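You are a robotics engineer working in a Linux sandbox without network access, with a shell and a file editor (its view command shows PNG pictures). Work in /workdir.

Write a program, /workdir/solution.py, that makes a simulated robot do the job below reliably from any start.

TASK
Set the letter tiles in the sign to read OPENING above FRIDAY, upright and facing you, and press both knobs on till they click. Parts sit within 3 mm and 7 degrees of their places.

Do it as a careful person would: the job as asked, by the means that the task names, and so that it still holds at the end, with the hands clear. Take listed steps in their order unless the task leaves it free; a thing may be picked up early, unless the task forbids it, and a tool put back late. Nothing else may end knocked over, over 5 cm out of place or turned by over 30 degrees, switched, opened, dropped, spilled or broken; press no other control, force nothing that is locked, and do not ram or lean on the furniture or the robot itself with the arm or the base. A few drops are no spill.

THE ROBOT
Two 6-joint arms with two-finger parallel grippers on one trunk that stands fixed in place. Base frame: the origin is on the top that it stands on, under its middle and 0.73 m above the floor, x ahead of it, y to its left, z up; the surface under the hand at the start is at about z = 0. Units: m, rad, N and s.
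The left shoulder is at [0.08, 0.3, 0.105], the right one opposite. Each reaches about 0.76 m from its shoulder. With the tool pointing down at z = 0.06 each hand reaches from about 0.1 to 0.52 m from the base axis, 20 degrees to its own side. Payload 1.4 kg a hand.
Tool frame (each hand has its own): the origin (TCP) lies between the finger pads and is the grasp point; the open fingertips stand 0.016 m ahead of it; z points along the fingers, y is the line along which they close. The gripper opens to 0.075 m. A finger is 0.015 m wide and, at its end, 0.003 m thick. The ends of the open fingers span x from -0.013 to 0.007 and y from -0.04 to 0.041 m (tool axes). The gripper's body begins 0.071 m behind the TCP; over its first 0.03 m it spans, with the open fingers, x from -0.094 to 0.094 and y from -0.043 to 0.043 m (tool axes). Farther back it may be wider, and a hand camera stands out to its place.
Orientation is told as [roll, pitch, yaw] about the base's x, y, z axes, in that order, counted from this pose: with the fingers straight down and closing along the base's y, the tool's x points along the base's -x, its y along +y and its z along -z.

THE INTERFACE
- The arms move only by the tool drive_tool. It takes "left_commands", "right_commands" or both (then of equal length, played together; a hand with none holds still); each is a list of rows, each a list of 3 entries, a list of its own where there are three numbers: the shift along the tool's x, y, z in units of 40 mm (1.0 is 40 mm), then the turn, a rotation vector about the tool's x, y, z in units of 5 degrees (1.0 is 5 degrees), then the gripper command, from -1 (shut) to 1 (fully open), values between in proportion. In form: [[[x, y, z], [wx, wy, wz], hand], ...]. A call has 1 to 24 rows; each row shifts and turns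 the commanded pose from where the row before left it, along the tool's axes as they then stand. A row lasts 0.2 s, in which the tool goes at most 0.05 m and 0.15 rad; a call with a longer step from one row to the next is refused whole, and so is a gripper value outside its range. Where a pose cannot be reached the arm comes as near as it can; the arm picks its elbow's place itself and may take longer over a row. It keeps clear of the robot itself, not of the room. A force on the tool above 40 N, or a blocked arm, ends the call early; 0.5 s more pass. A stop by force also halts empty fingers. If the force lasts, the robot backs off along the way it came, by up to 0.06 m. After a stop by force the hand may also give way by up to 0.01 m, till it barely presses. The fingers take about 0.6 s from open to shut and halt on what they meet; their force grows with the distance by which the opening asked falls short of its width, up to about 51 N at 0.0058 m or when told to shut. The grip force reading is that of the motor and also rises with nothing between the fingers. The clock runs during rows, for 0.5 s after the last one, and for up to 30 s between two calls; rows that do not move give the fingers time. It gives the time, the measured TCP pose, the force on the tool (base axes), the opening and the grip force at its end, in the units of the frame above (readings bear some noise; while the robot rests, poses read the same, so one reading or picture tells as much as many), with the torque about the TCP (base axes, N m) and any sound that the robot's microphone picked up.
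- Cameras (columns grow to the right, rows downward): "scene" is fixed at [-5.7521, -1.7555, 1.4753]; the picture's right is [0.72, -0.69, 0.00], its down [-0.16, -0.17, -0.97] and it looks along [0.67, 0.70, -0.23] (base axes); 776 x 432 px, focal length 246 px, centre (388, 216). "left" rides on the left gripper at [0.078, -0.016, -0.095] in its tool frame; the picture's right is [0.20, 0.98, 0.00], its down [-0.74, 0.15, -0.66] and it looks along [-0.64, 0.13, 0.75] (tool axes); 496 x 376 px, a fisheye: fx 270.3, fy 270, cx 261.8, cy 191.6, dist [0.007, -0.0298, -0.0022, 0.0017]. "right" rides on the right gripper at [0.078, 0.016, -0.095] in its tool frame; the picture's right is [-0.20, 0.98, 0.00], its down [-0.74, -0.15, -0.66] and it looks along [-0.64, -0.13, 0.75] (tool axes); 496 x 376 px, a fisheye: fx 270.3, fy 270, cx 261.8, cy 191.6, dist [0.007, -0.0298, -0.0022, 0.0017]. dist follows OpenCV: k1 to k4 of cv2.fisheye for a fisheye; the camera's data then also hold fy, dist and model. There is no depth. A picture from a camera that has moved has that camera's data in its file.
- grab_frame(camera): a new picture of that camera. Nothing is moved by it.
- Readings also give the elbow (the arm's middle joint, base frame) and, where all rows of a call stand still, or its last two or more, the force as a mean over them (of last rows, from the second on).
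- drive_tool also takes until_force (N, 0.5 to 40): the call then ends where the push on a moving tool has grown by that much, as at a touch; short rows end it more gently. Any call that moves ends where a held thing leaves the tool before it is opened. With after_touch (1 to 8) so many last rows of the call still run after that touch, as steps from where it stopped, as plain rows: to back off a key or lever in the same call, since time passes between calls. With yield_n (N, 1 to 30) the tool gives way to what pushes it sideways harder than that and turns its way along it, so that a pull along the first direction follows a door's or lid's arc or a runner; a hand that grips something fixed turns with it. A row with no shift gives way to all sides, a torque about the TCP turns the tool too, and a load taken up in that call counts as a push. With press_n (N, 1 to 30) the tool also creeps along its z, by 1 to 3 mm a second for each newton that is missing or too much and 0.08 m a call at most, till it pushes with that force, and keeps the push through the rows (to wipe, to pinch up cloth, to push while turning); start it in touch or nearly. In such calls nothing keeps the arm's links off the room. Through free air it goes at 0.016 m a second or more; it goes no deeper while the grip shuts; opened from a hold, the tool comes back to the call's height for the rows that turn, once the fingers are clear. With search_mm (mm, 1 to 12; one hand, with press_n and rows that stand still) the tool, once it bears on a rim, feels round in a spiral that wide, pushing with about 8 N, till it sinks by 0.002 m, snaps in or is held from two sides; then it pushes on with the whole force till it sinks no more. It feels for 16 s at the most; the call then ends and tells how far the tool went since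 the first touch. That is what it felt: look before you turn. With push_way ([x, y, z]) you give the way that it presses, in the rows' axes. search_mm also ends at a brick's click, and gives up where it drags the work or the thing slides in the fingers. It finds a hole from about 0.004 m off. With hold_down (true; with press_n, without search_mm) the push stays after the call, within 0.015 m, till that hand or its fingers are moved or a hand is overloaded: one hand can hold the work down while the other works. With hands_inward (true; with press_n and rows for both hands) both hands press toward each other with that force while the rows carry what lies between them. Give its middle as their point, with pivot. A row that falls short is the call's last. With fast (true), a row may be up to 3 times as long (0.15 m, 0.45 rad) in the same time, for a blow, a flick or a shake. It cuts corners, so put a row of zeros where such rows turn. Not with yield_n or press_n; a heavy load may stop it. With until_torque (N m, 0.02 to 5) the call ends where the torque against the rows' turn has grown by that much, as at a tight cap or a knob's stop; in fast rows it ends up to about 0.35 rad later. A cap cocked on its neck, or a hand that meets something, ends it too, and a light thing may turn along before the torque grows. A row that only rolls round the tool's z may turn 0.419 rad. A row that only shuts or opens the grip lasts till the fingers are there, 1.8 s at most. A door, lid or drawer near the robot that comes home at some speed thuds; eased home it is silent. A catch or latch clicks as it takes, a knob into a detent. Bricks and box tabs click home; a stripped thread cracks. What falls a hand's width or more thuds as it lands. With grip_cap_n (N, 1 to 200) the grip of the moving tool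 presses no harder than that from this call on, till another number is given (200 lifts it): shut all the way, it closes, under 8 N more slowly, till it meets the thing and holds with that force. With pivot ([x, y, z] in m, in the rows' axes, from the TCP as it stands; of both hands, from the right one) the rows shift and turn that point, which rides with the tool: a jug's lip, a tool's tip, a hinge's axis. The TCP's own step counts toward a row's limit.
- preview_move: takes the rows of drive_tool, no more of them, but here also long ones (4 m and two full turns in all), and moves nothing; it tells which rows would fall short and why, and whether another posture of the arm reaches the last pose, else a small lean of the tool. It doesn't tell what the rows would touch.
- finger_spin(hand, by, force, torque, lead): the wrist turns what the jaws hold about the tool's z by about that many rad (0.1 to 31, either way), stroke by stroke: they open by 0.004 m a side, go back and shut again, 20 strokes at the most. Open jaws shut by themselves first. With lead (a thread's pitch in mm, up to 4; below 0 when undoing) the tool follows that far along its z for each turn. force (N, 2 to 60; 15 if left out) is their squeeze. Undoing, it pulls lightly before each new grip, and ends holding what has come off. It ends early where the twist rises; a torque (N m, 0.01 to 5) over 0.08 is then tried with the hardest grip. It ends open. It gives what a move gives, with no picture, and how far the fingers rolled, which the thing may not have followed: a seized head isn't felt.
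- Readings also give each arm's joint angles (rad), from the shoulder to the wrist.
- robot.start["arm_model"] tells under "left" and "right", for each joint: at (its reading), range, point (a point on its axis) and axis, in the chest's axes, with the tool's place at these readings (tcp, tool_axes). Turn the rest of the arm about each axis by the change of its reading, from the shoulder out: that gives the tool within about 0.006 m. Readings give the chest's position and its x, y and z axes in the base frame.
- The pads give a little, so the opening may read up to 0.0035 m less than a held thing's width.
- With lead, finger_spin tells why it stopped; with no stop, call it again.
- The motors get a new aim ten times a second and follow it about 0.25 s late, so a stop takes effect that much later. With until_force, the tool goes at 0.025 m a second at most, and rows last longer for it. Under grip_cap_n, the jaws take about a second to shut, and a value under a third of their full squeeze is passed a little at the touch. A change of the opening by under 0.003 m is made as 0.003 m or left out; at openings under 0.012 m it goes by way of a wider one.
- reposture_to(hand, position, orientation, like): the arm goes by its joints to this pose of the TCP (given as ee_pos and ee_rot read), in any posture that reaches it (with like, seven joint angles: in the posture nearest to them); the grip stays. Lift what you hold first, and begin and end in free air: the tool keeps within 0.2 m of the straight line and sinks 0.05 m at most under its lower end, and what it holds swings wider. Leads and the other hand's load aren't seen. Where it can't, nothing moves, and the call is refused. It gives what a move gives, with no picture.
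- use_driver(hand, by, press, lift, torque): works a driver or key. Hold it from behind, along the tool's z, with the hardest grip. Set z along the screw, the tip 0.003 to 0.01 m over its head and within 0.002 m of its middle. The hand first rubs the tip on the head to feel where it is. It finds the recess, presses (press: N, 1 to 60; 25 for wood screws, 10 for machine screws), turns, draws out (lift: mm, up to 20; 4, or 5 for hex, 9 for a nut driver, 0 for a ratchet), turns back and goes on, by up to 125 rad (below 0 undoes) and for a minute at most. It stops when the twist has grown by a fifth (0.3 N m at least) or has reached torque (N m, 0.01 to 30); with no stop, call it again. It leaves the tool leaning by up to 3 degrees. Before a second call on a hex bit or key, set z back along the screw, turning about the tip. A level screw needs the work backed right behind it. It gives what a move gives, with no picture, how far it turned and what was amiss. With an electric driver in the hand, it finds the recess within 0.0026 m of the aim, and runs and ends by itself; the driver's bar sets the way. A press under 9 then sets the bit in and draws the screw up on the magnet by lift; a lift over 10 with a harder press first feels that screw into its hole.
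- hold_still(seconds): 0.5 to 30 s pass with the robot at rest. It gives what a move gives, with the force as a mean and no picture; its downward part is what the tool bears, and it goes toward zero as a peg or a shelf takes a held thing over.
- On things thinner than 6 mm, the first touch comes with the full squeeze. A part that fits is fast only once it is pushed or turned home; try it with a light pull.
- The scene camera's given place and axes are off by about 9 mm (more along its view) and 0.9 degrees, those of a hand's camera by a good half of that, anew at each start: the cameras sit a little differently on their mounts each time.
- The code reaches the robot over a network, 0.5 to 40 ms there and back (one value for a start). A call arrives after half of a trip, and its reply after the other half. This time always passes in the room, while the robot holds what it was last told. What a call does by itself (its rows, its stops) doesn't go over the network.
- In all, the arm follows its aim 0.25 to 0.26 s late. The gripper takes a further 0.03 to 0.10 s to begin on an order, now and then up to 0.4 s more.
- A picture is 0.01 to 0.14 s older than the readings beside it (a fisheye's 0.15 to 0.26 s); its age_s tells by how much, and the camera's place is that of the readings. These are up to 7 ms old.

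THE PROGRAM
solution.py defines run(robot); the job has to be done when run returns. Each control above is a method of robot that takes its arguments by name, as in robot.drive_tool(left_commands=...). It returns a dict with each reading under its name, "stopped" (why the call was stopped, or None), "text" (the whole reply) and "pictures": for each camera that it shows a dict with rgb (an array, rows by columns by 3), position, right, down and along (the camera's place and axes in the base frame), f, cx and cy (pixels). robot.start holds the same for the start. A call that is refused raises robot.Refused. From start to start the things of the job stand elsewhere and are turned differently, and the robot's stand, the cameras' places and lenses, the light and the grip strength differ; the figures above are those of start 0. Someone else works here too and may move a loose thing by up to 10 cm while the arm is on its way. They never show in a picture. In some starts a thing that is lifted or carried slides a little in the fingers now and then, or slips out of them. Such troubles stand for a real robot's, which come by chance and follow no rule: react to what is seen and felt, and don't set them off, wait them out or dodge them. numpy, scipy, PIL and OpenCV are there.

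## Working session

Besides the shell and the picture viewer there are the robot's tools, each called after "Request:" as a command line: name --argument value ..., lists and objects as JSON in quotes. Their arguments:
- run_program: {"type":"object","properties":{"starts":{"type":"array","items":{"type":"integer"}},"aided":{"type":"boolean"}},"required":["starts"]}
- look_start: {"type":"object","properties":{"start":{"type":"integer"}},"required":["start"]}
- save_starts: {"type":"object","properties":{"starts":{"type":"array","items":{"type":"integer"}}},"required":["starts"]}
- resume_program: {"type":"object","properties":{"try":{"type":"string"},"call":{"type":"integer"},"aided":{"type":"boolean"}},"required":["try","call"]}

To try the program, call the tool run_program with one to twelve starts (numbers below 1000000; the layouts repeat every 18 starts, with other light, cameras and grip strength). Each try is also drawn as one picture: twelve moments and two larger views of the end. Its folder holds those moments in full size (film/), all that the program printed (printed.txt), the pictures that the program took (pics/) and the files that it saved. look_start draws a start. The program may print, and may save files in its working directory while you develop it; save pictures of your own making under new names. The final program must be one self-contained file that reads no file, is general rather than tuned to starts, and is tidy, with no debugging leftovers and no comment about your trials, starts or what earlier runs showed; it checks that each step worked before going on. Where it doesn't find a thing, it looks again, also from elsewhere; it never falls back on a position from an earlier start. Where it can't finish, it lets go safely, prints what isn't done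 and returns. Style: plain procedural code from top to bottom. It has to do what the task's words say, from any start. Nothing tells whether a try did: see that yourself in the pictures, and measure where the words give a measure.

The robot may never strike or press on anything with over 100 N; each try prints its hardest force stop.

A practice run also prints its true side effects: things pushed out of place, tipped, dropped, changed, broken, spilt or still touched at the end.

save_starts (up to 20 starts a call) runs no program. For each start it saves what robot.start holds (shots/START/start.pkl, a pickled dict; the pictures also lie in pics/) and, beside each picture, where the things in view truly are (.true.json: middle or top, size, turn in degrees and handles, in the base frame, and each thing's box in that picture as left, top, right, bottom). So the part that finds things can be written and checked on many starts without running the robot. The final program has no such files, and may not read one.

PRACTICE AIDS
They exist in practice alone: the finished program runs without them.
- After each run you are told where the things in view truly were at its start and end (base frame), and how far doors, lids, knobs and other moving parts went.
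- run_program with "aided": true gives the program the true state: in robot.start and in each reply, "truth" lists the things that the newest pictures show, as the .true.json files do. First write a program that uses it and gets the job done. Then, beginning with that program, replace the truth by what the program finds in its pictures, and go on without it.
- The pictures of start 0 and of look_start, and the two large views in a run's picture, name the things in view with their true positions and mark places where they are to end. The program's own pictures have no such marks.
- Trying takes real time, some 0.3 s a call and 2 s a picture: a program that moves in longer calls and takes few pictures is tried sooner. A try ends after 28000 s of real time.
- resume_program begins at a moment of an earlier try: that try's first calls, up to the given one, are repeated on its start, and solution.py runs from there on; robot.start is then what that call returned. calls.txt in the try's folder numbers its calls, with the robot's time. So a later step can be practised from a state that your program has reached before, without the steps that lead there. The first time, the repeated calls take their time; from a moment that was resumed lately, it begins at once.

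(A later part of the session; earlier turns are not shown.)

```bash
cd /workdir; cat src/p7_move.py
```

```text
# ---------------------------------------------------------------- moving

SHUT = 0.0

# By how many degrees each joint trails its command: through friction, through friction under load, through the
# weight of the hand and that of a knob (each for a lever of 0.1 m), and otherwise.
TRAIL = np.array([[0.4, 0, 0, 0, 0], [0.33, 0.29, 0, -0.15, 0], [0.72, 0.07, 0, -0.1, 0],
                  [0.65, 0.28, 0, -0.9, 0], [0.59, 0.6, 0, 0.8, 0], [0.62, 0, 0, 0, 0]])
TRAIL_SPREAD = np.array([[0.1, 0, 0, 0, 0.12], [0.2, 0.08, 0.06, 0.08, 0.2], [0.25, 0.05, 0.06, 0.08, 0.22],
                         [0.12, 0.12, 0.3, 0.45, 0.2], [0.1, 0.2, 0.45, 0.45, 0.12], [0.1, 0, 0, 0, 0.18]])


def take_reply(reply):
    W.reply = reply
    W.clicks += "snap" in str(reply.get("heard"))
    for hand in SIDE:
        W.q[hand] = np.delete(reply[hand + "_joint angles"], 2)
        W.opening[hand] = reply[hand + "_opening"]


def lag_of(hand):
    return W.command[hand] - W.q[hand]


def joints_now(hand):
    """The joint angles beyond their play."""
    return W.q[hand] - (USUAL_PLAY + arm_state(hand)[PLAY]) * np.clip(lag_of(hand) / FRICTION, -1, 1)


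def tool_now(hand):
    return true_pose(hand, W.q[hand], lag_of(hand))


def held(hand):
    return next((part for part in W.parts if part.where == hand), None)


def play(commands, **options):
    """Send lists of joint commands, one for each moving hand. Gives why it stopped early, or None."""
    length = max(len(rows) for rows in commands.values())
    for first in range(0, length, 24):
        arguments = {}
        for hand, targets in commands.items():
            rows = []
            for k in range(first, min(first + 24, length)):
                q = targets[min(k, len(targets) - 1)]
                step = log6(inv(forward(hand, W.command[hand])) @ forward(hand, q))
                rows.append([(step[3:] / 0.04).tolist(), (step[:3] / (5 * DEG)).tolist(), W.grip[hand] / 0.0375 - 1])
                W.command[hand] = q
            arguments[hand + "_commands"] = rows
        try:
            take_reply(W.robot.drive_tool(**arguments, **options))
            reason = W.reply["stopped"] or next((line for line in W.reply["text"].splitlines()
                                                 if "out of reach" in line or "leant on" in line and not W.leaning), None)
        except W.robot.Refused as refusal:
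            reason = str(refusal)
        W.leaning = "leant on" in W.reply["text"]
        if reason:
            for hand in commands:
                W.command[hand] = W.q[hand].copy()
                W.adrift.add(hand)
            return reason
    return None


def steps_between(hand, a, b, move, turn):
    middle = forward(hand, (a + b) / 2)
    halves = [log6(inv(middle) @ forward(hand, q)) for q in (a, b)]
    return max(1, math.ceil(max(sum(norm(v[3:]) for v in halves) / move, sum(norm(v[:3]) for v in halves) / turn,
                                np.abs(b - a).max() / turn / 1.5)))


def trail_terms(hand, q, way):
    """What makes each joint trail its command when it moves this way, in the order of the columns of TRAIL."""
    part, own = held(hand), levers(hand, q) / 0.1
    weight = 0 if part is None else 1 if part.shape is KNOB else 0.3
    return np.stack([way, way * np.abs(own), own, weight * levers(hand, q, (0, 0, 0)) / 0.1, np.ones(6)], 1)


def lead_for(hand, q, way):
    """How far each command has to be ahead of its joint to move it this way."""
    return (trail_terms(hand, q, way) * W.trail[hand]).sum(1) * DEG + way * (USUAL_PLAY + arm_state(hand)[PLAY])


def learn_trail(hand, step):
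    """After a step through free air, the commands' lead over the readings shows how the joints trail."""
    terms = trail_terms(hand, W.q[hand], np.sign(step))
    for j in np.flatnonzero(np.abs(step) > 0.1 * DEG):
        cov = W.trail_cov[hand][j] + np.diag(0.15 * TRAIL_SPREAD[j]) ** 2
        gain = cov @ terms[j] / (terms[j] @ cov @ terms[j] + 0.27 ** 2)
        W.trail[hand][j] += gain * np.clip(lag_of(hand)[j] / DEG - terms[j] @ W.trail[hand][j], -2, 2)
        W.trail_cov[hand][j] = cov - np.outer(gain, terms[j] @ cov)


def commands_through(hand, goals, pace):
    """Commands that lead each joint by what it trails, so that the arm itself passes through the goals."""
    q = joints_now(hand)
    lead, command, commands = W.command[hand] - q, W.command[hand], []
    for k, goal in enumerate(goals):
        way = np.sign(goal - q) * (np.abs(goal - q) > 0.07 * DEG)
        goal, needed = np.where(way, goal, q), lead_for(hand, goal, way)
        if k == 0 and np.abs(goal - q).max() < 4 * DEG:
            needed += way * np.clip(way * (lead - needed), 0, 0.8 * DEG)
        band = [lead_for(hand, goal, np.full(6, sign * 1.2)) for sign in (-1, 1)]
        lead = np.where(way, needed, np.clip(lead, *band))
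        count = steps_between(hand, q, goal, pace, pace * 3.3)
        shares = np.arange(1, count + 1) / count
        if count > 3:
            shares = np.r_[0.4 / count, shares]
        if k == len(goals) - 1:
            shares = np.r_[shares[:-1], 1 - np.array([0.7] if count == 1 else [0.45, 0.12]) / count, 1]
        first_lead = np.where(way, lead + lead_for(hand, q, way) - lead_for(hand, goal, way), lead)
        for share in shares:
            target = np.clip((q + first_lead) * (1 - share) + (goal + lead) * share, LOWEST + 0.002, HIGHEST - 0.002)
            parts = steps_between(hand, command, target, 0.046, 0.135)
            commands += [command + (target - command) * (j + 1) / parts for j in range(parts)]
            command = target
        q = goal
    return commands


def move(hand, goals, pace=0.014, free=True):
    """Take the arm through joint goals at so many metres a row, and let it come to rest; free tells that it touches nothing."""
    step = goals[-1] - ([joints_now(hand)] + goals)[-2]
    commands = commands_through(hand, goals, pace)
    reason = play({hand: commands + commands[-1:]})
    part = held(hand)
    if part and (W.opening[hand] < 3 * MM or "left the tool" in str(reason)):
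        lose(part)
        raise Trouble(f"{part.name} slipped out of the {hand} hand")
    if reason:
        raise Trouble(f"the {hand} arm was stopped: {reason}")
    note("   move", (goals[-1] - joints_now(hand)) / DEG, lag_of(hand) / DEG, step / DEG)
    if free and norm(W.reply[hand + "_wrist_force"]) < 9:
        if W.q[hand][3] > 76 * DEG and lag_of(hand)[3] > 2.4 * DEG:
            W.wrist_stop[hand] = min(W.wrist_stop[hand], wrist_bend(W.q[hand]) + 1 * DEG)
            note("wrist stop", hand, W.q[hand] / DEG, lag_of(hand) / DEG)
        else:
            learn_trail(hand, step)


def correction(hand, load, goal, slack):
    """Joint angles that bring a frame on the tool to its goal by as few joints as will do, since each lands a little off."""
    def error(q):
        return log6(inv(goal) @ true_pose(hand, q, lag) @ load) / slack

    lag, best = lag_of(hand), (math.inf, None)
    way, now = lag - lead_for(hand, W.q[hand], np.zeros(6)), error(W.q[hand])
    J = np.transpose([(error(W.q[hand] + 1e-4 * axis) - now) / 1e-4 for axis in np.eye(6)])
    for used in itertools.product((0, 1), repeat=6):
        step = np.linalg.lstsq(J * used, -now, rcond=1e-6)[0]
        scatter = norm(J.T) * used * np.where(step * way > 0, 0.1, 0.17) * DEG
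        beyond = max(0, min(spare(hand, W.q[hand]), 1.2 * DEG) - spare(hand, W.q[hand] + step)) / (0.1 * DEG)
        best = min(best, (norm(now + J @ step) ** 2 + norm(scatter) ** 2 + beyond ** 2, step), key=lambda trial: trial[0])
    return joints_now(hand) + best[1]


def nudge(hand, load, goal, slack, free=True):
    move(hand, [correction(hand, load, goal, slack)], 0.008, free)


def joints_or_trouble(hand, T):
    q = joints_for(hand, T)
    if spare(hand, q) < -1.5 * DEG:
        raise Trouble(f"the {hand} arm does not reach")
    return q


def follow(hand, poses, pace=0.018, free=True):
    move(hand, [joints_or_trouble(hand, T) for T in poses], pace, free)


def set_grip(hand, opening, rows=3, **options):
    W.grip[hand] = opening
    play({hand: [W.command[hand]] * rows}, **options)


def ease(hand):
    """Stop pushing on what the hand touches."""
    play({hand: [W.q[hand] + lead_for(hand, W.q[hand], np.zeros(6))] * 2})


def load_balls(hand):
    """The hand and what it carries, as balls."""
    part = held(hand)
    balls = hand_balls(hand, max(W.grip[hand], W.opening[hand]))
    return np.concatenate([balls, part_balls(part, part.pose)]) if part else balls


def raised(q):
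    return np.r_[q[0], HOME[1:5], q[5]]


def route(hand, goal):
    """Joint goals that lead there clear of everything, with more room the farther they are from both ends."""
    room, balls, start = obstacles(hand, other=W.q[OTHER[hand]]), load_balls(hand), joints_now(hand)
    ends = [(forward(hand, q)[:3, 3], arm_gap(room, hand, q, balls)) for q in (start, goal)]

    def margin(goals, floor):
        worst = 1.0
        for a, b in zip([start] + goals, goals):
            count = steps_between(hand, a, b, 0.012, 0.1)
            for q in np.linspace(a, b, count + 1)[1:]:
                need = min([0.02] + [clear + 0.12 * norm(forward(hand, q)[:3, 3] - at) for at, clear in ends])
                worst = min(worst, arm_gap(room, hand, q, balls) - need + 0.002)
                if worst <= floor:
                    return worst
        return worst

    ways = [[goal], [raised((start + goal) / 2), goal], [raised(start), goal], [raised(goal), goal],
            [raised(start), raised(goal), goal]]
    random, best = np.random.default_rng(1), (-1.0, None)
    for attempt in range(160):
        if attempt < len(ways):
            goals = ways[attempt]
        else:
            vias = [q + (raised(q) - q) * random.uniform(0.2, 1) + random.normal(size=6) * 9 * DEG for q in (start, goal)]
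            goals = [vias[0], raised(vias[0]), raised(vias[1]), vias[1], goal] if attempt % 2 else vias + [goal]
            if min(spare(hand, q) for q in goals[:-1]) < 2 * DEG:
                continue
        best = max(best, (margin(goals, best[0]), goals), key=lambda trial: trial[0])
        if best[0] >= 0:
            break
    if best[0] < -0.008:
        raise Trouble(f"no clear way for the {hand} arm")
    return best[1]


def resync(hand):
    """After an early stop, make sure that the arm's command is the one that is kept here."""
    if hand in W.adrift:
        T = forward(hand, W.q[hand])
        R = T[:3, :3] @ DOWN
        angles = [math.atan2(R[2, 1], R[2, 2]), -math.asin(R[2, 0]), math.atan2(R[1, 0], R[0, 0])]
        try:
            reply = W.robot.reposture_to(hand=hand, position=T[:3, 3].tolist(), orientation=angles,
                                         like=np.insert(W.q[hand], 2, 0).tolist())
        except W.robot.Refused:
            return
        W.command[hand] = W.q[hand].copy()
        W.adrift.discard(hand)
        take_reply(reply)


def travel(hand, goal):
    """Go to these joint angles through free air."""
    resync(hand)
    move(hand, route(hand, goal), 0.03 if held(hand) else 0.04)


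def withdraw(hand):
    """Rise straight out of whatever the hand is among."""
    resync(hand)
    T = tool_now(hand)
    if T[2, 3] < 0.18:
        across = unit(np.cross(UP, T[:3, 3] - foot(hand)))
        poses = column(hand, T, T[:3, 3], across, [0.015, 0.03, 0.045, 0.06], 0)
        if poses:
            follow(hand, poses)


def park(hand):
    """Take a hand out of the other's way."""
    if np.abs(W.q[hand] - HOME).max() > 10 * DEG:
        travel(hand, HOME)


# ---------------------------------------------------------------- looking

def snap(hand):
    image = W.robot.grab_frame(camera=hand)["pictures"][hand]["rgb"]
    return Record(hand=hand, image=np.ascontiguousarray(image[::-1, ::-1, :3]), q=W.q[hand], lag=lag_of(hand),
                  opening=W.opening[hand], gripper=hand_shape(W.opening[hand]))


def look(hand):
    """Take a picture, and learn from it where the hand is and how it holds what it carries."""
    pic = snap(hand)
    develop(pic)
    age_rest(pic)
    if held(hand):
        (sight_held_tile if held(hand).shape is TILE else sight_held_knob)(pic, held(hand))
    names = sorted(W.found & {"sign", "left", "right"}, key=lambda name: norm(fixture_pose(name)[:3, 3] - tool_now(hand)[:3, 3]))
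    pic.fits = {name: sight_fixture(pic, name) for name in names if norm(fixture_pose(name)[:3, 3] - tool_now(hand)[:3, 3]) < 0.45}
    pic.camera = camera_pose(pic)
    note("  look", *[f"{name} {seen.good:.2f}" for name, seen in pic.fits.items() if seen])
    return pic


def sees(pic, name):
    return bool(pic.fits.get(name)) and pic.fits[name].agrees


def about(point, cov):
    """The covariance of a pose that turns about this point and not about its origin."""
    lever = np.eye(6)
    lever[3:, :3] = np.cross(point, np.eye(3)).T
    return lever @ cov @ lever.T


def slide_of(pic, M, others):
    """How far a tile has slid down in the fingers from pose M in the camera: its lit side ends at its shaded top."""
    drops = np.arange(-8, 28, 0.25)
    x, z = np.meshgrid(np.linspace(-3, 3, 7), TILE_TALL / MM - drops)
    points = carry(M, np.stack([x, np.full(x.shape, math.copysign(22, inv(M)[1, 3])), z], -1) * MM)
    hidden = cast(unit(points[:, 3]), others[1:])[0] < norm(points[:, 3])
    bend = -258 * gaussian_filter1d(sample(pic.root, project(points)).mean((1, 2)), 2.2, order=2)
    bend *= ~maximum_filter(hidden, 25) | (drops < 2)
    drop = drops[bend.argmax()]
    clear = bend.max() > max(0.4, (1.3 + 0.4 * (abs(drop) > 3)) * bend[np.abs(drops - drop) > 2].max())
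    note("  slide", drop, bend.max(), bend[np.abs(drops - drop) > 2].max())
    return (drop - 0.75) * MM * clear


def sight_held_tile(pic, tile):
    """Measure how a tile sits in the fingers; it may have slid down and turned about the grip."""
    mount, others = W.mount[pic.hand], scenery(pic, [tile])
    tile.gripped = tile.gripped @ shift(0, 0, -slide_of(pic, inv(mount) @ tile.gripped, others))
    M, grip = inv(mount) @ tile.gripped, carry(inv(tile.gripped), (0, 0, 0.011))
    corner = np.array([0, math.copysign(TILE_WIDE / 2, inv(M)[1, 3]), TILE_TALL])
    square = np.cross(inv(M)[:3, 3] - corner, (1, 0, 0))
    firm = about(corner, spread(np.array([1, 0.4, 0.4]), np.array([0.3, 0.9, 0.2])))
    turning = about(corner + square * (grip[2] - corner[2]) / square[2], spread(np.array([6, 0, 0]), 0))
    seen, slid = (fit(pic, TILE, M, cov, others + [(TILE_SHADE, M)], reach) for cov, reach in ((firm, 3), (firm + turning, 12)))
    note("  held", seen.good, seen.support, slid.support, log6(inv(seen.M) @ slid.M)[0] / DEG)
    if slid.count > 80 and slid.support > seen.support + 0.045 and tilt_between(seen.M, slid.M) > 2 * DEG:
        seen, tile.gripped = slid, mount @ slid.M
    tile.pose = mount @ seen.M


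def sight_held_knob(pic, knob):
    """Measure how a knob sits in the fingers; its ball may have rolled or slid between them."""
    mount, others = W.mount[pic.hand], scenery(pic, [knob])
    M, free = inv(mount) @ knob.gripped, 1 - np.abs(knob.gripped[1, :3])
    turns = [np.r_[unit(inv(M)[:3, 3] * (1, 1, 0)) * turn * DEG, 0, 0, 0] for turn in (0, -5, 5, -10, 10)]
    seen = max((fit(pic, KNOB, M, spread(3 + 2 * free, 0.4 + free), others, 2, turn) for turn in turns),
               key=lambda trial: trial.support - 0.002 * trial.strain)
    slid = fit(pic, KNOB, M, spread(9 - 4 * free, 0.4 + 4 * free), others, 12)
    moved = project(carry(slid.M, KNOB_BALLS[:, :3])) - project(carry(seen.M, KNOB_BALLS[:, :3]))
    note("  held", log6(inv(M) @ seen.M)[:3] / DEG, seen.good, seen.count, seen.support, slid.support, norm(moved))
    if slid.support > seen.support + 0.045 and norm(moved).max() > 3:
        seen, knob.gripped = slid, mount @ slid.M
    knob.pose = mount @ seen.M


def aslant(angle):
    """The pose in its slot of a tile that stands on one corner."""
    return frame(rx(angle), (0, 0, TILE_WIDE / 2 * abs(math.sin(angle))))


def sight_seated(pic, tile, loose=0.0):
    """Measure how a tile stands in its slot; in a holder it may lean."""
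    seat = inv(pic.camera) @ seat_pose(tile.seat)
    cov = spread(np.array([0.5 + loose, 5, 1.5]), np.array([1, 1.2, 0.6 + loose]))
    leans = [0] if tile.seat.fixture == "sign" else [0, -8 * DEG, 8 * DEG]
    trials = [fit(pic, TILE, seat @ aslant(tile.slant), cov, scenery(pic, [tile]), 5, np.array([0, lean, 0, 0, 0, 0])) for lean in leans]
    seen = max(trials, key=lambda trial: trial.support + 0.1 * trial.good)
    if seen.good > 0.4:
        tile.pose = inv(seat) @ seen.M
    note("  seated", tile.name, seen.good, seen.support, log6(tile.pose) / ([DEG] * 3 + [MM] * 3))
    return seen


def view_quality(hand, tool, points, normal, things):
    """How well the camera would show each of some points from this tool pose: 0 where hidden, 1 where well."""
    camera = tool @ W.mount[hand]
    at = carry(inv(camera), points)
    depth = cast(unit(at), [(things[0], inv(W.mount[hand]))] + [(solids, inv(camera) @ T) for solids, T in things[1:]])[0]
    facing = (unit(camera[:3, 3] - points) @ normal).clip(0, None)
    return in_view(project(at), 12) * (depth > norm(at) - 0.008) * np.minimum(1, facing * 0.33 / norm(at))


def world_things(opening, without=()):
    things = [hand_shape(opening)] + [(FIXTURES[name], fixture_pose(name)) for name in sorted(W.found)]
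    return things + [(part.shape, pose_of(part)) for part in W.parts
                     if part.where in ("seated", "loose") and not any(part is other for other in without)]


def best_view(points, normal, known, without=()):
    """The hand and joint angles that add most to what is known of these points, and what would be known then."""
    best, things = (0.0, None, None, known), world_things(0.075, without)
    target = np.average(points, 0, 1.01 - known)
    for hand in [hand for hand in SIDE if not held(hand)]:
        room, balls = obstacles(hand), hand_balls(hand, 0.075)
        radial = math.atan2(*(target - foot(hand))[1::-1])
        for heading in radial + np.arange(-90, 91, 22.5) * DEG:
            for slant, off, distance in [(s * DEG, o * DEG, d) for s in (15, 35, 55) for o in (20, 38) for d in (0.2, 0.26, 0.34)]:
                eye = target - distance * (rz(heading) @ (math.sin(slant), 0, -math.cos(slant)))
                T = tool_pose(eye, heading, slant - off) @ shift(*-W.mount[hand][:3, 3])
                q = joints_for(hand, T)
                if spare(hand, q) > 4 * DEG and arm_gap(room, hand, q, balls) > 0.025:
                    quality = np.maximum(known, view_quality(hand, T, points, normal, things))
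                    best = max(best, (np.sum(quality - known), hand, q, quality), key=lambda trial: trial[0])
    return best[1:]


def look_from(hand, q):
    park(OTHER[hand])
    W.grip[hand] = 0.075
    travel(hand, q)
    return look(hand)
```

```bash
cd /workdir; cat src/p7s_survey.py src/p7t_loose.py src/p8_plan.py
```

```text
# ---------------------------------------------------------------- the survey

def arc(first, last):
    return [(13.5 * math.cos(a * DEG), 36 + 15 * math.sin(a * DEG)) for a in range(first, last + 1, 15)]


# The letters as strokes, and the height of the stripe over them, in millimetres from the middle of a tile's bottom.
STROKES = {
    "A": [[(-13, 21), (0, 51), (13, 21)], [(-8, 30), (8, 30)]],
    "D": [[(-11, 21.5), (-11, 50.5), (1, 50.5), (9, 46), (12, 36), (9, 26), (1, 21.5), (-11, 21.5)]],
    "E": [[(10, 50.5), (-10, 50.5), (-10, 21.5), (11, 21.5)], [(-10, 36), (9, 36)]],
    "F": [[(10, 50.5), (-9, 50.5), (-9, 21)], [(-9, 35), (9, 35)]],
    "G": [arc(45, 315) + [(12, 26), (12, 34), (4, 34)]],
    "I": [[(0, 21), (0, 51)]],
    "N": [[(-11, 21), (-11, 51), (11, 21), (11, 51)]],
    "O": [arc(0, 360)],
    "P": [[(-10, 21), (-10, 50.5), (4, 50.5), (10, 47), (11, 42), (10, 37), (4, 33.5), (-10, 33.5)]],
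    "R": [[(-11, 21), (-11, 50.5), (4, 50.5), (10, 47), (10, 39), (4, 35), (-11, 35)], [(3, 35), (12, 21)]],
    "S": [[(10, 45), (6, 50), (-4, 51), (-9, 47), (-9, 41), (-3, 37.5), (5, 35), (11, 31), (10, 24), (3, 21), (-6, 22), (-11, 27)]],
    "Y": [[(-12, 51), (0, 35), (12, 51)], [(0, 35), (0, 21)]],
}
LETTERS = sorted(STROKES)
STRIPE = 63
FACE_POINTS = np.array([(-4.5, y, z) for y in (-16, 16) for z in (20, 52)]) * MM


def glyph(letter):
    canvas = np.zeros((42 * 8, 38 * 8), np.uint8)
    lines = [np.int32([((x + 19) * 8, (57 - z) * 8) for x, z in stroke]) for stroke in STROKES[letter]]
    cv2.polylines(canvas, lines, False, 255, 50)
    return cv2.GaussianBlur(cv2.resize(canvas, (38, 42), interpolation=cv2.INTER_AREA).astype(np.float32), (0, 0), 1)


GLYPHS = [glyph(letter) for letter in LETTERS]


def face_of(pic, M, widths, heights):
    """The colours on the face of a tile at pose M in the camera, as logarithms."""
    y, z = np.meshgrid(widths, heights)
    pixels = project(carry(M, np.stack([np.full(y.shape, -4.5), y, z], -1) * MM))
    return np.log(sample(cv2.GaussianBlur(pic.image, (0, 0), 0.6), pixels) + np.float32(0.025))


def read_letter(pic, M):
    """How much the face of a tile looks like each letter."""
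    face = face_of(pic, M, np.arange(21.5, -22, -1), np.arange(60.5, 11, -1))[..., 1]
    ink = cv2.dilate(cv2.GaussianBlur(face, (0, 0), 1), np.ones((1, 15))) - face
    return np.array([cv2.matchTemplate(ink, shape, cv2.TM_CCOEFF_NORMED).max() for shape in GLYPHS])


def read_stripe(pic, tile):
    """The stripe along the top of a tile shows whether it is wedged in its slot, aslant or too high."""
    rises, slants = np.arange(16, -12, -0.5), np.arange(-12, 12.1, 0.5) * DEG
    face = face_of(pic, inv(pic.camera) @ seat_pose(tile.seat), np.arange(17, -17.5, -1), STRIPE + rises)
    red = cv2.morphologyEx(0.6 * face[..., 0] - face[..., 1], cv2.MORPH_TOPHAT, np.ones((13, 1))).clip(0, 0.4)
    shears = [np.array([[1, 0, 0], [-2 * math.tan(slant), 1, 34 * math.tan(slant)]]) for slant in slants]
    score = gaussian_filter([cv2.warpAffine(red, shear, red.shape[::-1]).mean(1) for shear in shears], (1, 1.5))
    i, j = np.unravel_index((score * (np.abs(rises - 4) < 9) * (1 - 0.02 * np.abs(rises))).argmax(), score.shape)
    note("  stripe", tile.name, slants[i] / DEG, rises[j], score[i, j])
    if score[i, j] > 0.12:
        tile.wedged = abs(slants[i]) > 2.6 * DEG or rises[j] > 3
        tile.slant = slants[i] * tile.wedged


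def inspect(name):
    """Look at the sign or a holder from the front, till each slot has been seen well, and read the tiles in it.

    A tile that isn't in its slot counts as lost.
    """
    seats = [seat for seat in W.seats if seat.fixture == name]
    known, shown, fits = np.zeros((3, len(seats)))
    for _ in range(5):
        points, normal = np.concatenate([carry(seat_pose(seat), FACE_POINTS) for seat in seats]), -fixture_pose(name)[:3, 0]
        hand, q, _ = best_view(points, normal, np.repeat(np.where(known > 0.6, 1, known), 4))
        if hand is None or known.min() > 0.6:
            break
        pic = look_from(hand, q)
        if not sees(pic, name):
            place_fixture(name, W.state[FIXTURE_AT[name]].copy(), 0.015)
            if not sees(look(hand), name):
                continue
            pic = look(hand)
        quality = view_quality(hand, tool_now(hand), points, normal, world_things(0.075)).reshape(-1, 4).min(1)
        for k, tile in enumerate(map(occupant, seats)):
            if tile and name == "sign" and quality[k] > max(0.3, shown[k]):
                read_stripe(pic, tile)
            shown[k] = max(shown[k], quality[k])
            if tile and quality[k] > 0.15:
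                fits[k] = max(fits[k], sight_seated(pic, tile, 1).good)
                scores = read_letter(pic, inv(pic.camera) @ pose_of(tile))
                tile.votes = tile.votes + scores * quality[k] ** 2
                tile.views += quality[k] ** 2
                quality[k] *= scores.max() > 0.65
        known = np.maximum(known, quality)
    note("inspected", name, known, shown, fits)
    for k, tile in enumerate(map(occupant, seats)):
        if tile and shown[k] > 0.4 and fits[k] < 0.4 and known[k] == 0:
            tile.pose, tile.where = pose_of(tile), "lost"
    W.doubted.discard(name)


def give_letters():
    """Decide which tile shows which letter; one that the words don't need stays where it is."""
    tiles = [part for part in W.parts if part.shape is TILE]
    needed = "".join(WORDS)
    scores = np.array([tile.votes / (tile.views + 1e-6) for tile in tiles])
    merit = (2 * scores - scores.max(1, keepdims=True))[:, [LETTERS.index(letter) for letter in needed]]
    for i, j in zip(*linear_sum_assignment(-merit)):
        if scores[i, LETTERS.index(needed[j])] > 0.4:
            tiles[i].letter, tiles[i].name = needed[j], "tile " + needed[j]


def sweep(radius, height, pitch, swings, opening):
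    """Swing both arms over the table side by side, and take a picture with each at every stop."""
    pics = []
    for swing in np.array(swings) * DEG:
        commands = {}
        for hand in SIDE:
            W.grip[hand] = opening
            q = inverse(hand, tool_pose(foot(hand) + rz(swing) @ (radius, 0, height), swing, pitch * DEG))
            commands[hand] = commands_through(hand, [q], 0.04)
            commands[hand] += commands[hand][-1:]
        play(commands)
        pics += [snap(hand) for hand in SIDE]
    return pics


def rise_from_start():
    """The hands begin just above the tiles: go straight up before anything else."""
    commands = {}
    for hand in SIDE:
        T = forward(hand, W.q[hand])
        across = unit(np.cross(UP, T[:3, 3] - foot(hand)))
        poses = column(hand, T, T[:3, 3], across, [0.015, 0.03, 0.045, 0.06], 2 * DEG)
        goals = [joints_for(hand, pose) for pose in poses] or [W.q[hand]]
        commands[hand] = commands_through(hand, goals + [raised(goals[-1])], 0.02)
    play(commands)
    for hand in SIDE:
        resync(hand)


def survey():
    """Find the sign, the holders and what stands behind them, and learn each arm's errors on the way."""
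    pics = []
    for near, far in (((0.17, 0.185, 9), (0.26, 0.215, 16)), ((0.2, 0.24, 20), (0.3, 0.2, 16))):
        pics += sweep(*near, (70, 42, 14, -14, -42, -70), 0.015) + sweep(*far, (-66, -33, 0, 33, 66), 0.075)
        W.palette = {hand: make_palette([pic.image for pic in pics if pic.hand == hand]) for hand in SIDE}
        for pic in pics:
            develop(pic)
        mounts_fit = [calibrate_mount(hand, pics) for hand in SIDE]
        W.found = set()
        reset_filter()
        find_fixture("sign", pics, vote_volume(pics))
        if "sign" in W.found:
            for pic in showing(pics, "sign"):
                age_rest(pic)
                sight_fixture(pic, "sign")
            for hand in SIDE:
                find_fixture(hand, pics, vote_volume([pic for pic in pics if pic.hand == hand]))
        if W.found >= {"sign", "left", "right"} and all(mounts_fit):
            break
    if not W.found >= {"sign", "left", "right"}:
        raise Trouble("the sign or a holder was not found")
    for pic in pics:
        age_rest(pic)
        for name in ("sign", "left", "right"):
            sight_fixture(pic, name, with_tiles(name))
        pic.camera = camera_pose(pic)
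    volume = vote_volume(pics)
    for name in ("drawing", "carton"):
        find_fixture(name, pics, volume)
    W.table = gaussian_filter(np.float32(volume[TABLE, 0] > 0.1), 2)
    return pics


# ---------------------------------------------------------------- loose parts

TABLE_POINTS = np.array([(x, y, 0.0) for x in np.arange(0.125, 0.58, 0.025) for y in np.arange(-0.775, 0.78, 0.025)
                         if 0.11 < math.hypot(x - 0.06, abs(y) - 0.3) < 0.52])


def floor_at(point):
    """The height of the table, or of the sign's base, under a point."""
    local = carry(inv(fixture_pose("sign")), point)
    return 12 * MM * (abs(local[0]) < 0.05 and abs(local[1]) < 0.205)


def resting_poses(shape, point):
    """The ways in which a part may rest on a level surface, with its middle over this point."""
    at = shift(point[0], point[1], floor_at(point))
    turns = [at @ frame(rz(yaw)) for yaw in np.arange(8) * 45 * DEG]
    if shape is KNOB:
        return [T @ frame(ry(84 * DEG), (0.004, 0, BALL_RADIUS)) for T in turns] + [at @ shift(0, 0, COLLAR_END)]
    return turns + [T @ frame(ry(90 * DEG) @ rz(flip), (-TILE_TALL / 2, 0, TILE_THICK / 2)) for T in turns[:4] for flip in (0, math.pi)]


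def colours_of(part):
    return [BRASS] if part.shape is KNOB else [CREAM, INK, BROWN, WOOD]


def strays(pic, part):
    """Places where the picture shows a patch like this part that nothing known explains."""
    known = [thing for thing in scenery(pic, [part, "sign"])]
    known.append(([piece for piece in FIXTURES["sign"] if piece.material == BRASS], inv(pic.camera) @ fixture_pose("sign")))
    areas = (100, 1300) if part.shape is KNOB else (500, 5000)
    mask = np.uint8((pic.chance[..., colours_of(part)].sum(-1) > 127) & in_view(PIXELS) & ~mask_of(known, 3))
    _, _, stats, middles = cv2.connectedComponentsWithStats(cv2.morphologyEx(mask, cv2.MORPH_OPEN, np.ones((4, 4))))
    eye, places = pic.camera[:3, 3], []
    for area, way in zip(stats[1:, 4], rays_of(middles[1:]) @ pic.camera[:3, :3].T):
        point = eye - way * (eye[2] - 0.012) / min(way[2], -0.01)
        point = eye + (point - eye) * (1 - floor_at(point) / (eye[2] - 0.012))
        distance = norm(point - eye)
        if distance < 0.5 and areas[0] < area * (distance / FOCAL[0] / MM) ** 2 < areas[1] and norm(TABLE_POINTS - point * (1, 1, 0)).min() < 0.08:
            places.append(point)
    return places


def fit_loose(pic, part, pose, turn, move, reach):
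    """Fit a part that is thought to lie at this pose; turn and move are the doubts about and along the base's axes."""
    axes = np.kron(np.eye(2), pose[:3, :3])
    seen = fit(pic, part.shape, inv(pic.camera) @ pose, axes.T @ spread(np.array(turn), np.array(move)) @ axes,
               scenery(pic, [part]), reach)
    seen.pose = pic.camera @ seen.M
    seen.merit = overlap(pic, part, seen.M) - 0.004 * seen.strain - 0.05 * (pose[2, 2] > 0.7)
    return seen


def overlap(pic, part, M):
    """How well a part at pose M in the camera covers the patch of its colour in the picture, from 0 to 1."""
    pixels = project(carry(M, np.concatenate([piece.points for piece in part.shape])))
    if not in_view(pixels).any():
        return 0.0
    margin = 0.35 * np.ptp(pixels, axis=0).max()
    (left, top), (right, bottom) = np.int32(np.clip([pixels.min(0) - margin, pixels.max(0) + margin], 0, SIZE))
    window = (slice(top, bottom, 1 + int(margin / 20)), slice(left, right, 1 + int(margin / 20)))
    rays, chance = RAYS[window].reshape(-1, 3), pic.chance[window].reshape(-1, 8) / 255
    depth, material, _ = cast(rays, scenery(pic, [part]))
    inside, telling = cast(rays, [(part.shape, M)])[0] < depth, ~np.isin(material, colours_of(part))
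    alike = chance[:, colours_of(part)].sum(1)
    shown = np.maximum(alike, chance[:, [CREAM, WOOD]].sum(1))
    share = np.sum(inside & telling) * window[0].step ** 2 / cv2.contourArea(cv2.convexHull(np.float32(pixels)))
    return shown[inside & telling].sum() / (np.sum(inside & telling) + alike[~inside & telling].sum() + 12) * min(1, share + 0.3) ** 0.5


def sight_loose(pics, part, radius=0.16):
    """Find a part in some pictures, within a radius of where it last was. Tells whether it is there."""
    others = [other.pose[:3, 3] for other in W.parts if other.where == "loose" and other is not part and other.shape is part.shape]
    places = [(norm(point - pic.camera[:3, 3]), pic, point) for pic in pics for point in strays(pic, part)
              if norm(point - part.pose[:3, 3]) < radius and all(norm(point - other) > 0.025 for other in others)]
    starts = [(pic, pose) for _, pic, point in sorted(places, key=lambda place: place[0])[:8] for pose in resting_poses(part.shape, point)]
    starts += [(pic, part.pose) for pic in pics if part.where == "loose"]
    trials = [fit_loose(pic, part, pose, (2, 2, 25), (7, 7, 4), 8) for pic, pose in starts]
    best = max(trials, key=lambda seen: seen.merit + 0.2 * seen.good, default=None)
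    note("loose", part.name, len(trials), *([best.merit, best.support, best.good, best.count, best.strain, best.pose[:3, 3] / MM, best.pose[:3, 2]] if best else []))
    unmoved = best and part.where == "loose" and norm(best.pose[:3, 3] - part.pose[:3, 3]) < 6 * MM
    if best is None or min(best.merit, best.good) < (0.38 if unmoved else 0.55):
        return False
    part.pose, part.where = best.pose, "loose"
    return True


def search(part, pics=()):
    """Look over the table till a part is found, first about the place where it last was."""
    points = np.array([point + (floor_at(point) + 0.012) * UP for point in TABLE_POINTS])
    apart = norm(points[:, None] - points)
    chance = 0.02 + np.exp(-(norm(points - part.pose[:3, 3]) / 0.12) ** 2)
    chance *= clearance(as_room(table_blocks([part])), points) > 0.008
    known, looks = np.zeros(len(points)), 0
    for _ in range(40):
        if sight_loose(pics, part, math.inf):
            return
        for pic in pics:
            tool = pic.camera @ inv(W.mount[pic.hand])
            known = np.maximum(known, 2.5 * view_quality(pic.hand, tool, points, UP, world_things(pic.opening, [part]))).clip(0, 0.99)
        near = (apart[np.argmax((apart < 0.1) @ (chance * (1 - known)))] < 0.12) & (chance > 0)
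        hand, q, quality = best_view(points[near], UP, known[near] ** 2 * 0.9, without=[part])
        worth = hand and looks < 12 and (np.sum(quality - known[near] ** 2 * 0.9) > 0.5)
        chance[near] *= 0.3 if worth else 0.01
        pics = [look_from(hand, q)] if worth else []
        looks += len(pics)
    raise Trouble(f"{part.name} is not found")


def on_table(points):
    """How sure it is that there is table under each point and around it."""
    cells = np.round((points[:, :2] - (GRID_X[0], GRID_Y[0])) / CELL).astype(int)
    return W.table[cells[:, 0], cells[:, 1]]


# ---------------------------------------------------------------- planning the tiles' ways

PICK_OPENING = 25 * MM
GRIPS = [(way, lean) for way in (1, -1) for lean in (0, 10, 20, 30, 40)]


def make_seats():
    W.seats = [Record(fixture=name, place=np.array(slot) * MM, wall=wall * MM, name=f"{name} {r + 1}.{i + 1}")
               for name, rows, wall in [("sign", SIGN_ROWS, SIGN_WALL)] + [(h, HOLDER_ROWS[h], HOLDER_WALL) for h in SIDE]
               for r, row in enumerate(rows) for i, slot in enumerate(row)]
    for seat, letter in zip(W.seats, "".join(WORDS) + " " * 14):
        seat.letter = letter
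    W.posts = [Record(fixture="sign", place=np.array(top) * MM + COLLAR_END * UP, name=f"the {side} post")
               for top, side in zip(POSTS, SIDE)]


def occupant(seat):
    return next((part for part in W.parts if part.where == "seated" and part.seat is seat), None)


def neighbours(seat):
    return [part for part in W.parts if part.where == "seated" and part.seat.fixture == seat.fixture
            and 0 < norm(part.seat.place - seat.place) < 0.056]


def face_grip(way, lean):
    """The tool in a tile's frame, gripping its faces near the top and heading to its left (1) or right (-1)."""
    depth, lean = 25 * MM, lean * DEG
    aside = depth * (math.tan(lean) - math.tan(43 * DEG - lean)) / 2
    return tool_pose((0, way * aside, TILE_TALL - depth), way * math.pi / 2, lean) @ shift(0, 0, -0.016)


def seat_column(hand, S, grip, heights, slack=2 * DEG):
    return column(hand, S @ grip, S[:3, 3], S[:3, 1], heights, slack)


def tilt_between(A, B):
    return norm(rotvec(A[:3, :3].T @ B[:3, :3]))


def access_cost(hand, seat, grip):
    """How awkward it is to hold a tile in this slot by this grip, with all other slots filled; inf if it can't be."""
    key = (hand, seat.name, grip)
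    if key not in W.costs:
        W.costs[key] = math.inf
        S, G = seat_pose(seat), face_grip(*grip)
        poses = seat_column(hand, S, G, [0, seat.wall + 0.008, 0.045, 0.078], 3 * DEG)
        tilts = [tilt_between(S @ G, T) / DEG for T in poses]
        if len(poses) >= 3 and tilts[0] < (1 if seat.fixture == "sign" else 7) and tilts[1] < (3 if seat.fixture == "sign" else 11):
            tiles = [part for part in W.parts if part.shape is TILE and part.where == "seated"]
            others = [part_block(Record(shape=TILE), seat_pose(other)) for other in W.seats if other is not seat]
            room, balls = obstacles(hand, tiles, others), hand_balls(hand, PICK_OPENING)
            clear = min(arm_gap(room, hand, joints_for(hand, T), balls) for T in poses)
            if clear > 3 * MM:
                slack = spare(hand, joints_for(hand, poses[1])) / DEG
                W.costs[key] = (0.03 * tilts[1] + 0.004 * tilts[-1] + 0.3 * (4 - len(poses)) + 0.02 * max(0, 10 - slack) + 0.05 * max(0, 7 - clear / MM)
                                + 0.00015 * (grip[1] - 12) ** 2)
    return W.costs[key]


def best_hop(source, target):
    """The cheapest way to carry a tile from one slot to another: cost, hand and grip."""
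    return min(((1 + access_cost(hand, source, grip) + access_cost(hand, target, grip), hand, grip)
                for hand in SIDE for grip in GRIPS), key=lambda hop: hop[0])


def best_way(source, target, free):
    """The cheapest chain of slots from source to target over free ones: cost and the slots after the source."""
    ways, waiting = [(0.0, [source])], [seat for seat in free if seat is not target] + [target]
    while True:
        trials = [(cost + hop_cost(way[-1], seat), way + [seat]) for cost, way in ways for seat in waiting]
        cost, way = min(trials, key=lambda trial: trial[0])
        if cost == math.inf or way[-1] is target:
            return cost, way[1:]
        ways.append((cost, way))
        waiting = [seat for seat in waiting if seat is not way[-1]]


def hop_cost(source, target):
    key = (source.name, target.name)
    if key not in W.costs:
        W.costs[key] = best_hop(source, target)[0]
    return W.costs[key]


def is_done(tile):
    return tile.where == "seated" and tile.seat.letter == tile.letter


def pairing(tiles, free):
    """The cheapest way for each tile to a free slot of its letter."""
    targets = [seat for seat in free if seat.fixture == "sign"]
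    ways = [[best_way(tile.seat, seat, free) if seat.letter == tile.letter else (math.inf, []) for seat in targets]
            for tile in tiles]
    costs = np.array([[min(cost, 20) for cost, _ in row] for row in ways]).reshape(len(tiles), len(targets))
    return [(costs[i, j], tiles[i], ways[i][j][1]) for i, j in zip(*linear_sum_assignment(costs))]


def next_hop():
    """The tile to carry next and its next slot: the one whose move leaves the cheapest rest."""
    tiles = [part for part in W.parts if part.shape is TILE and part.letter and part.where == "seated" and not is_done(part)]
    free = [seat for seat in W.seats if not occupant(seat)]
    best = (math.inf, None, None)
    for cost, tile, way in pairing(tiles, free):
        if cost < 20:
            rest = pairing([other for other in tiles if other is not tile], [s for s in free if s is not way[-1]] + [tile.seat])
            urge = 30 * (tile.seat.fixture == "sign") + 0.05 * cost + 0.05 * (way[-1].place[0] > 0)
            urge += best_hop(([tile.seat] + way)[-2], way[-1])[2][0] * way[-1].place[1]
            best = min(best, (cost + sum(trial[0] for trial in rest) - urge, tile, way[0]), key=lambda trial: trial[0])
    return best[1:]
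```

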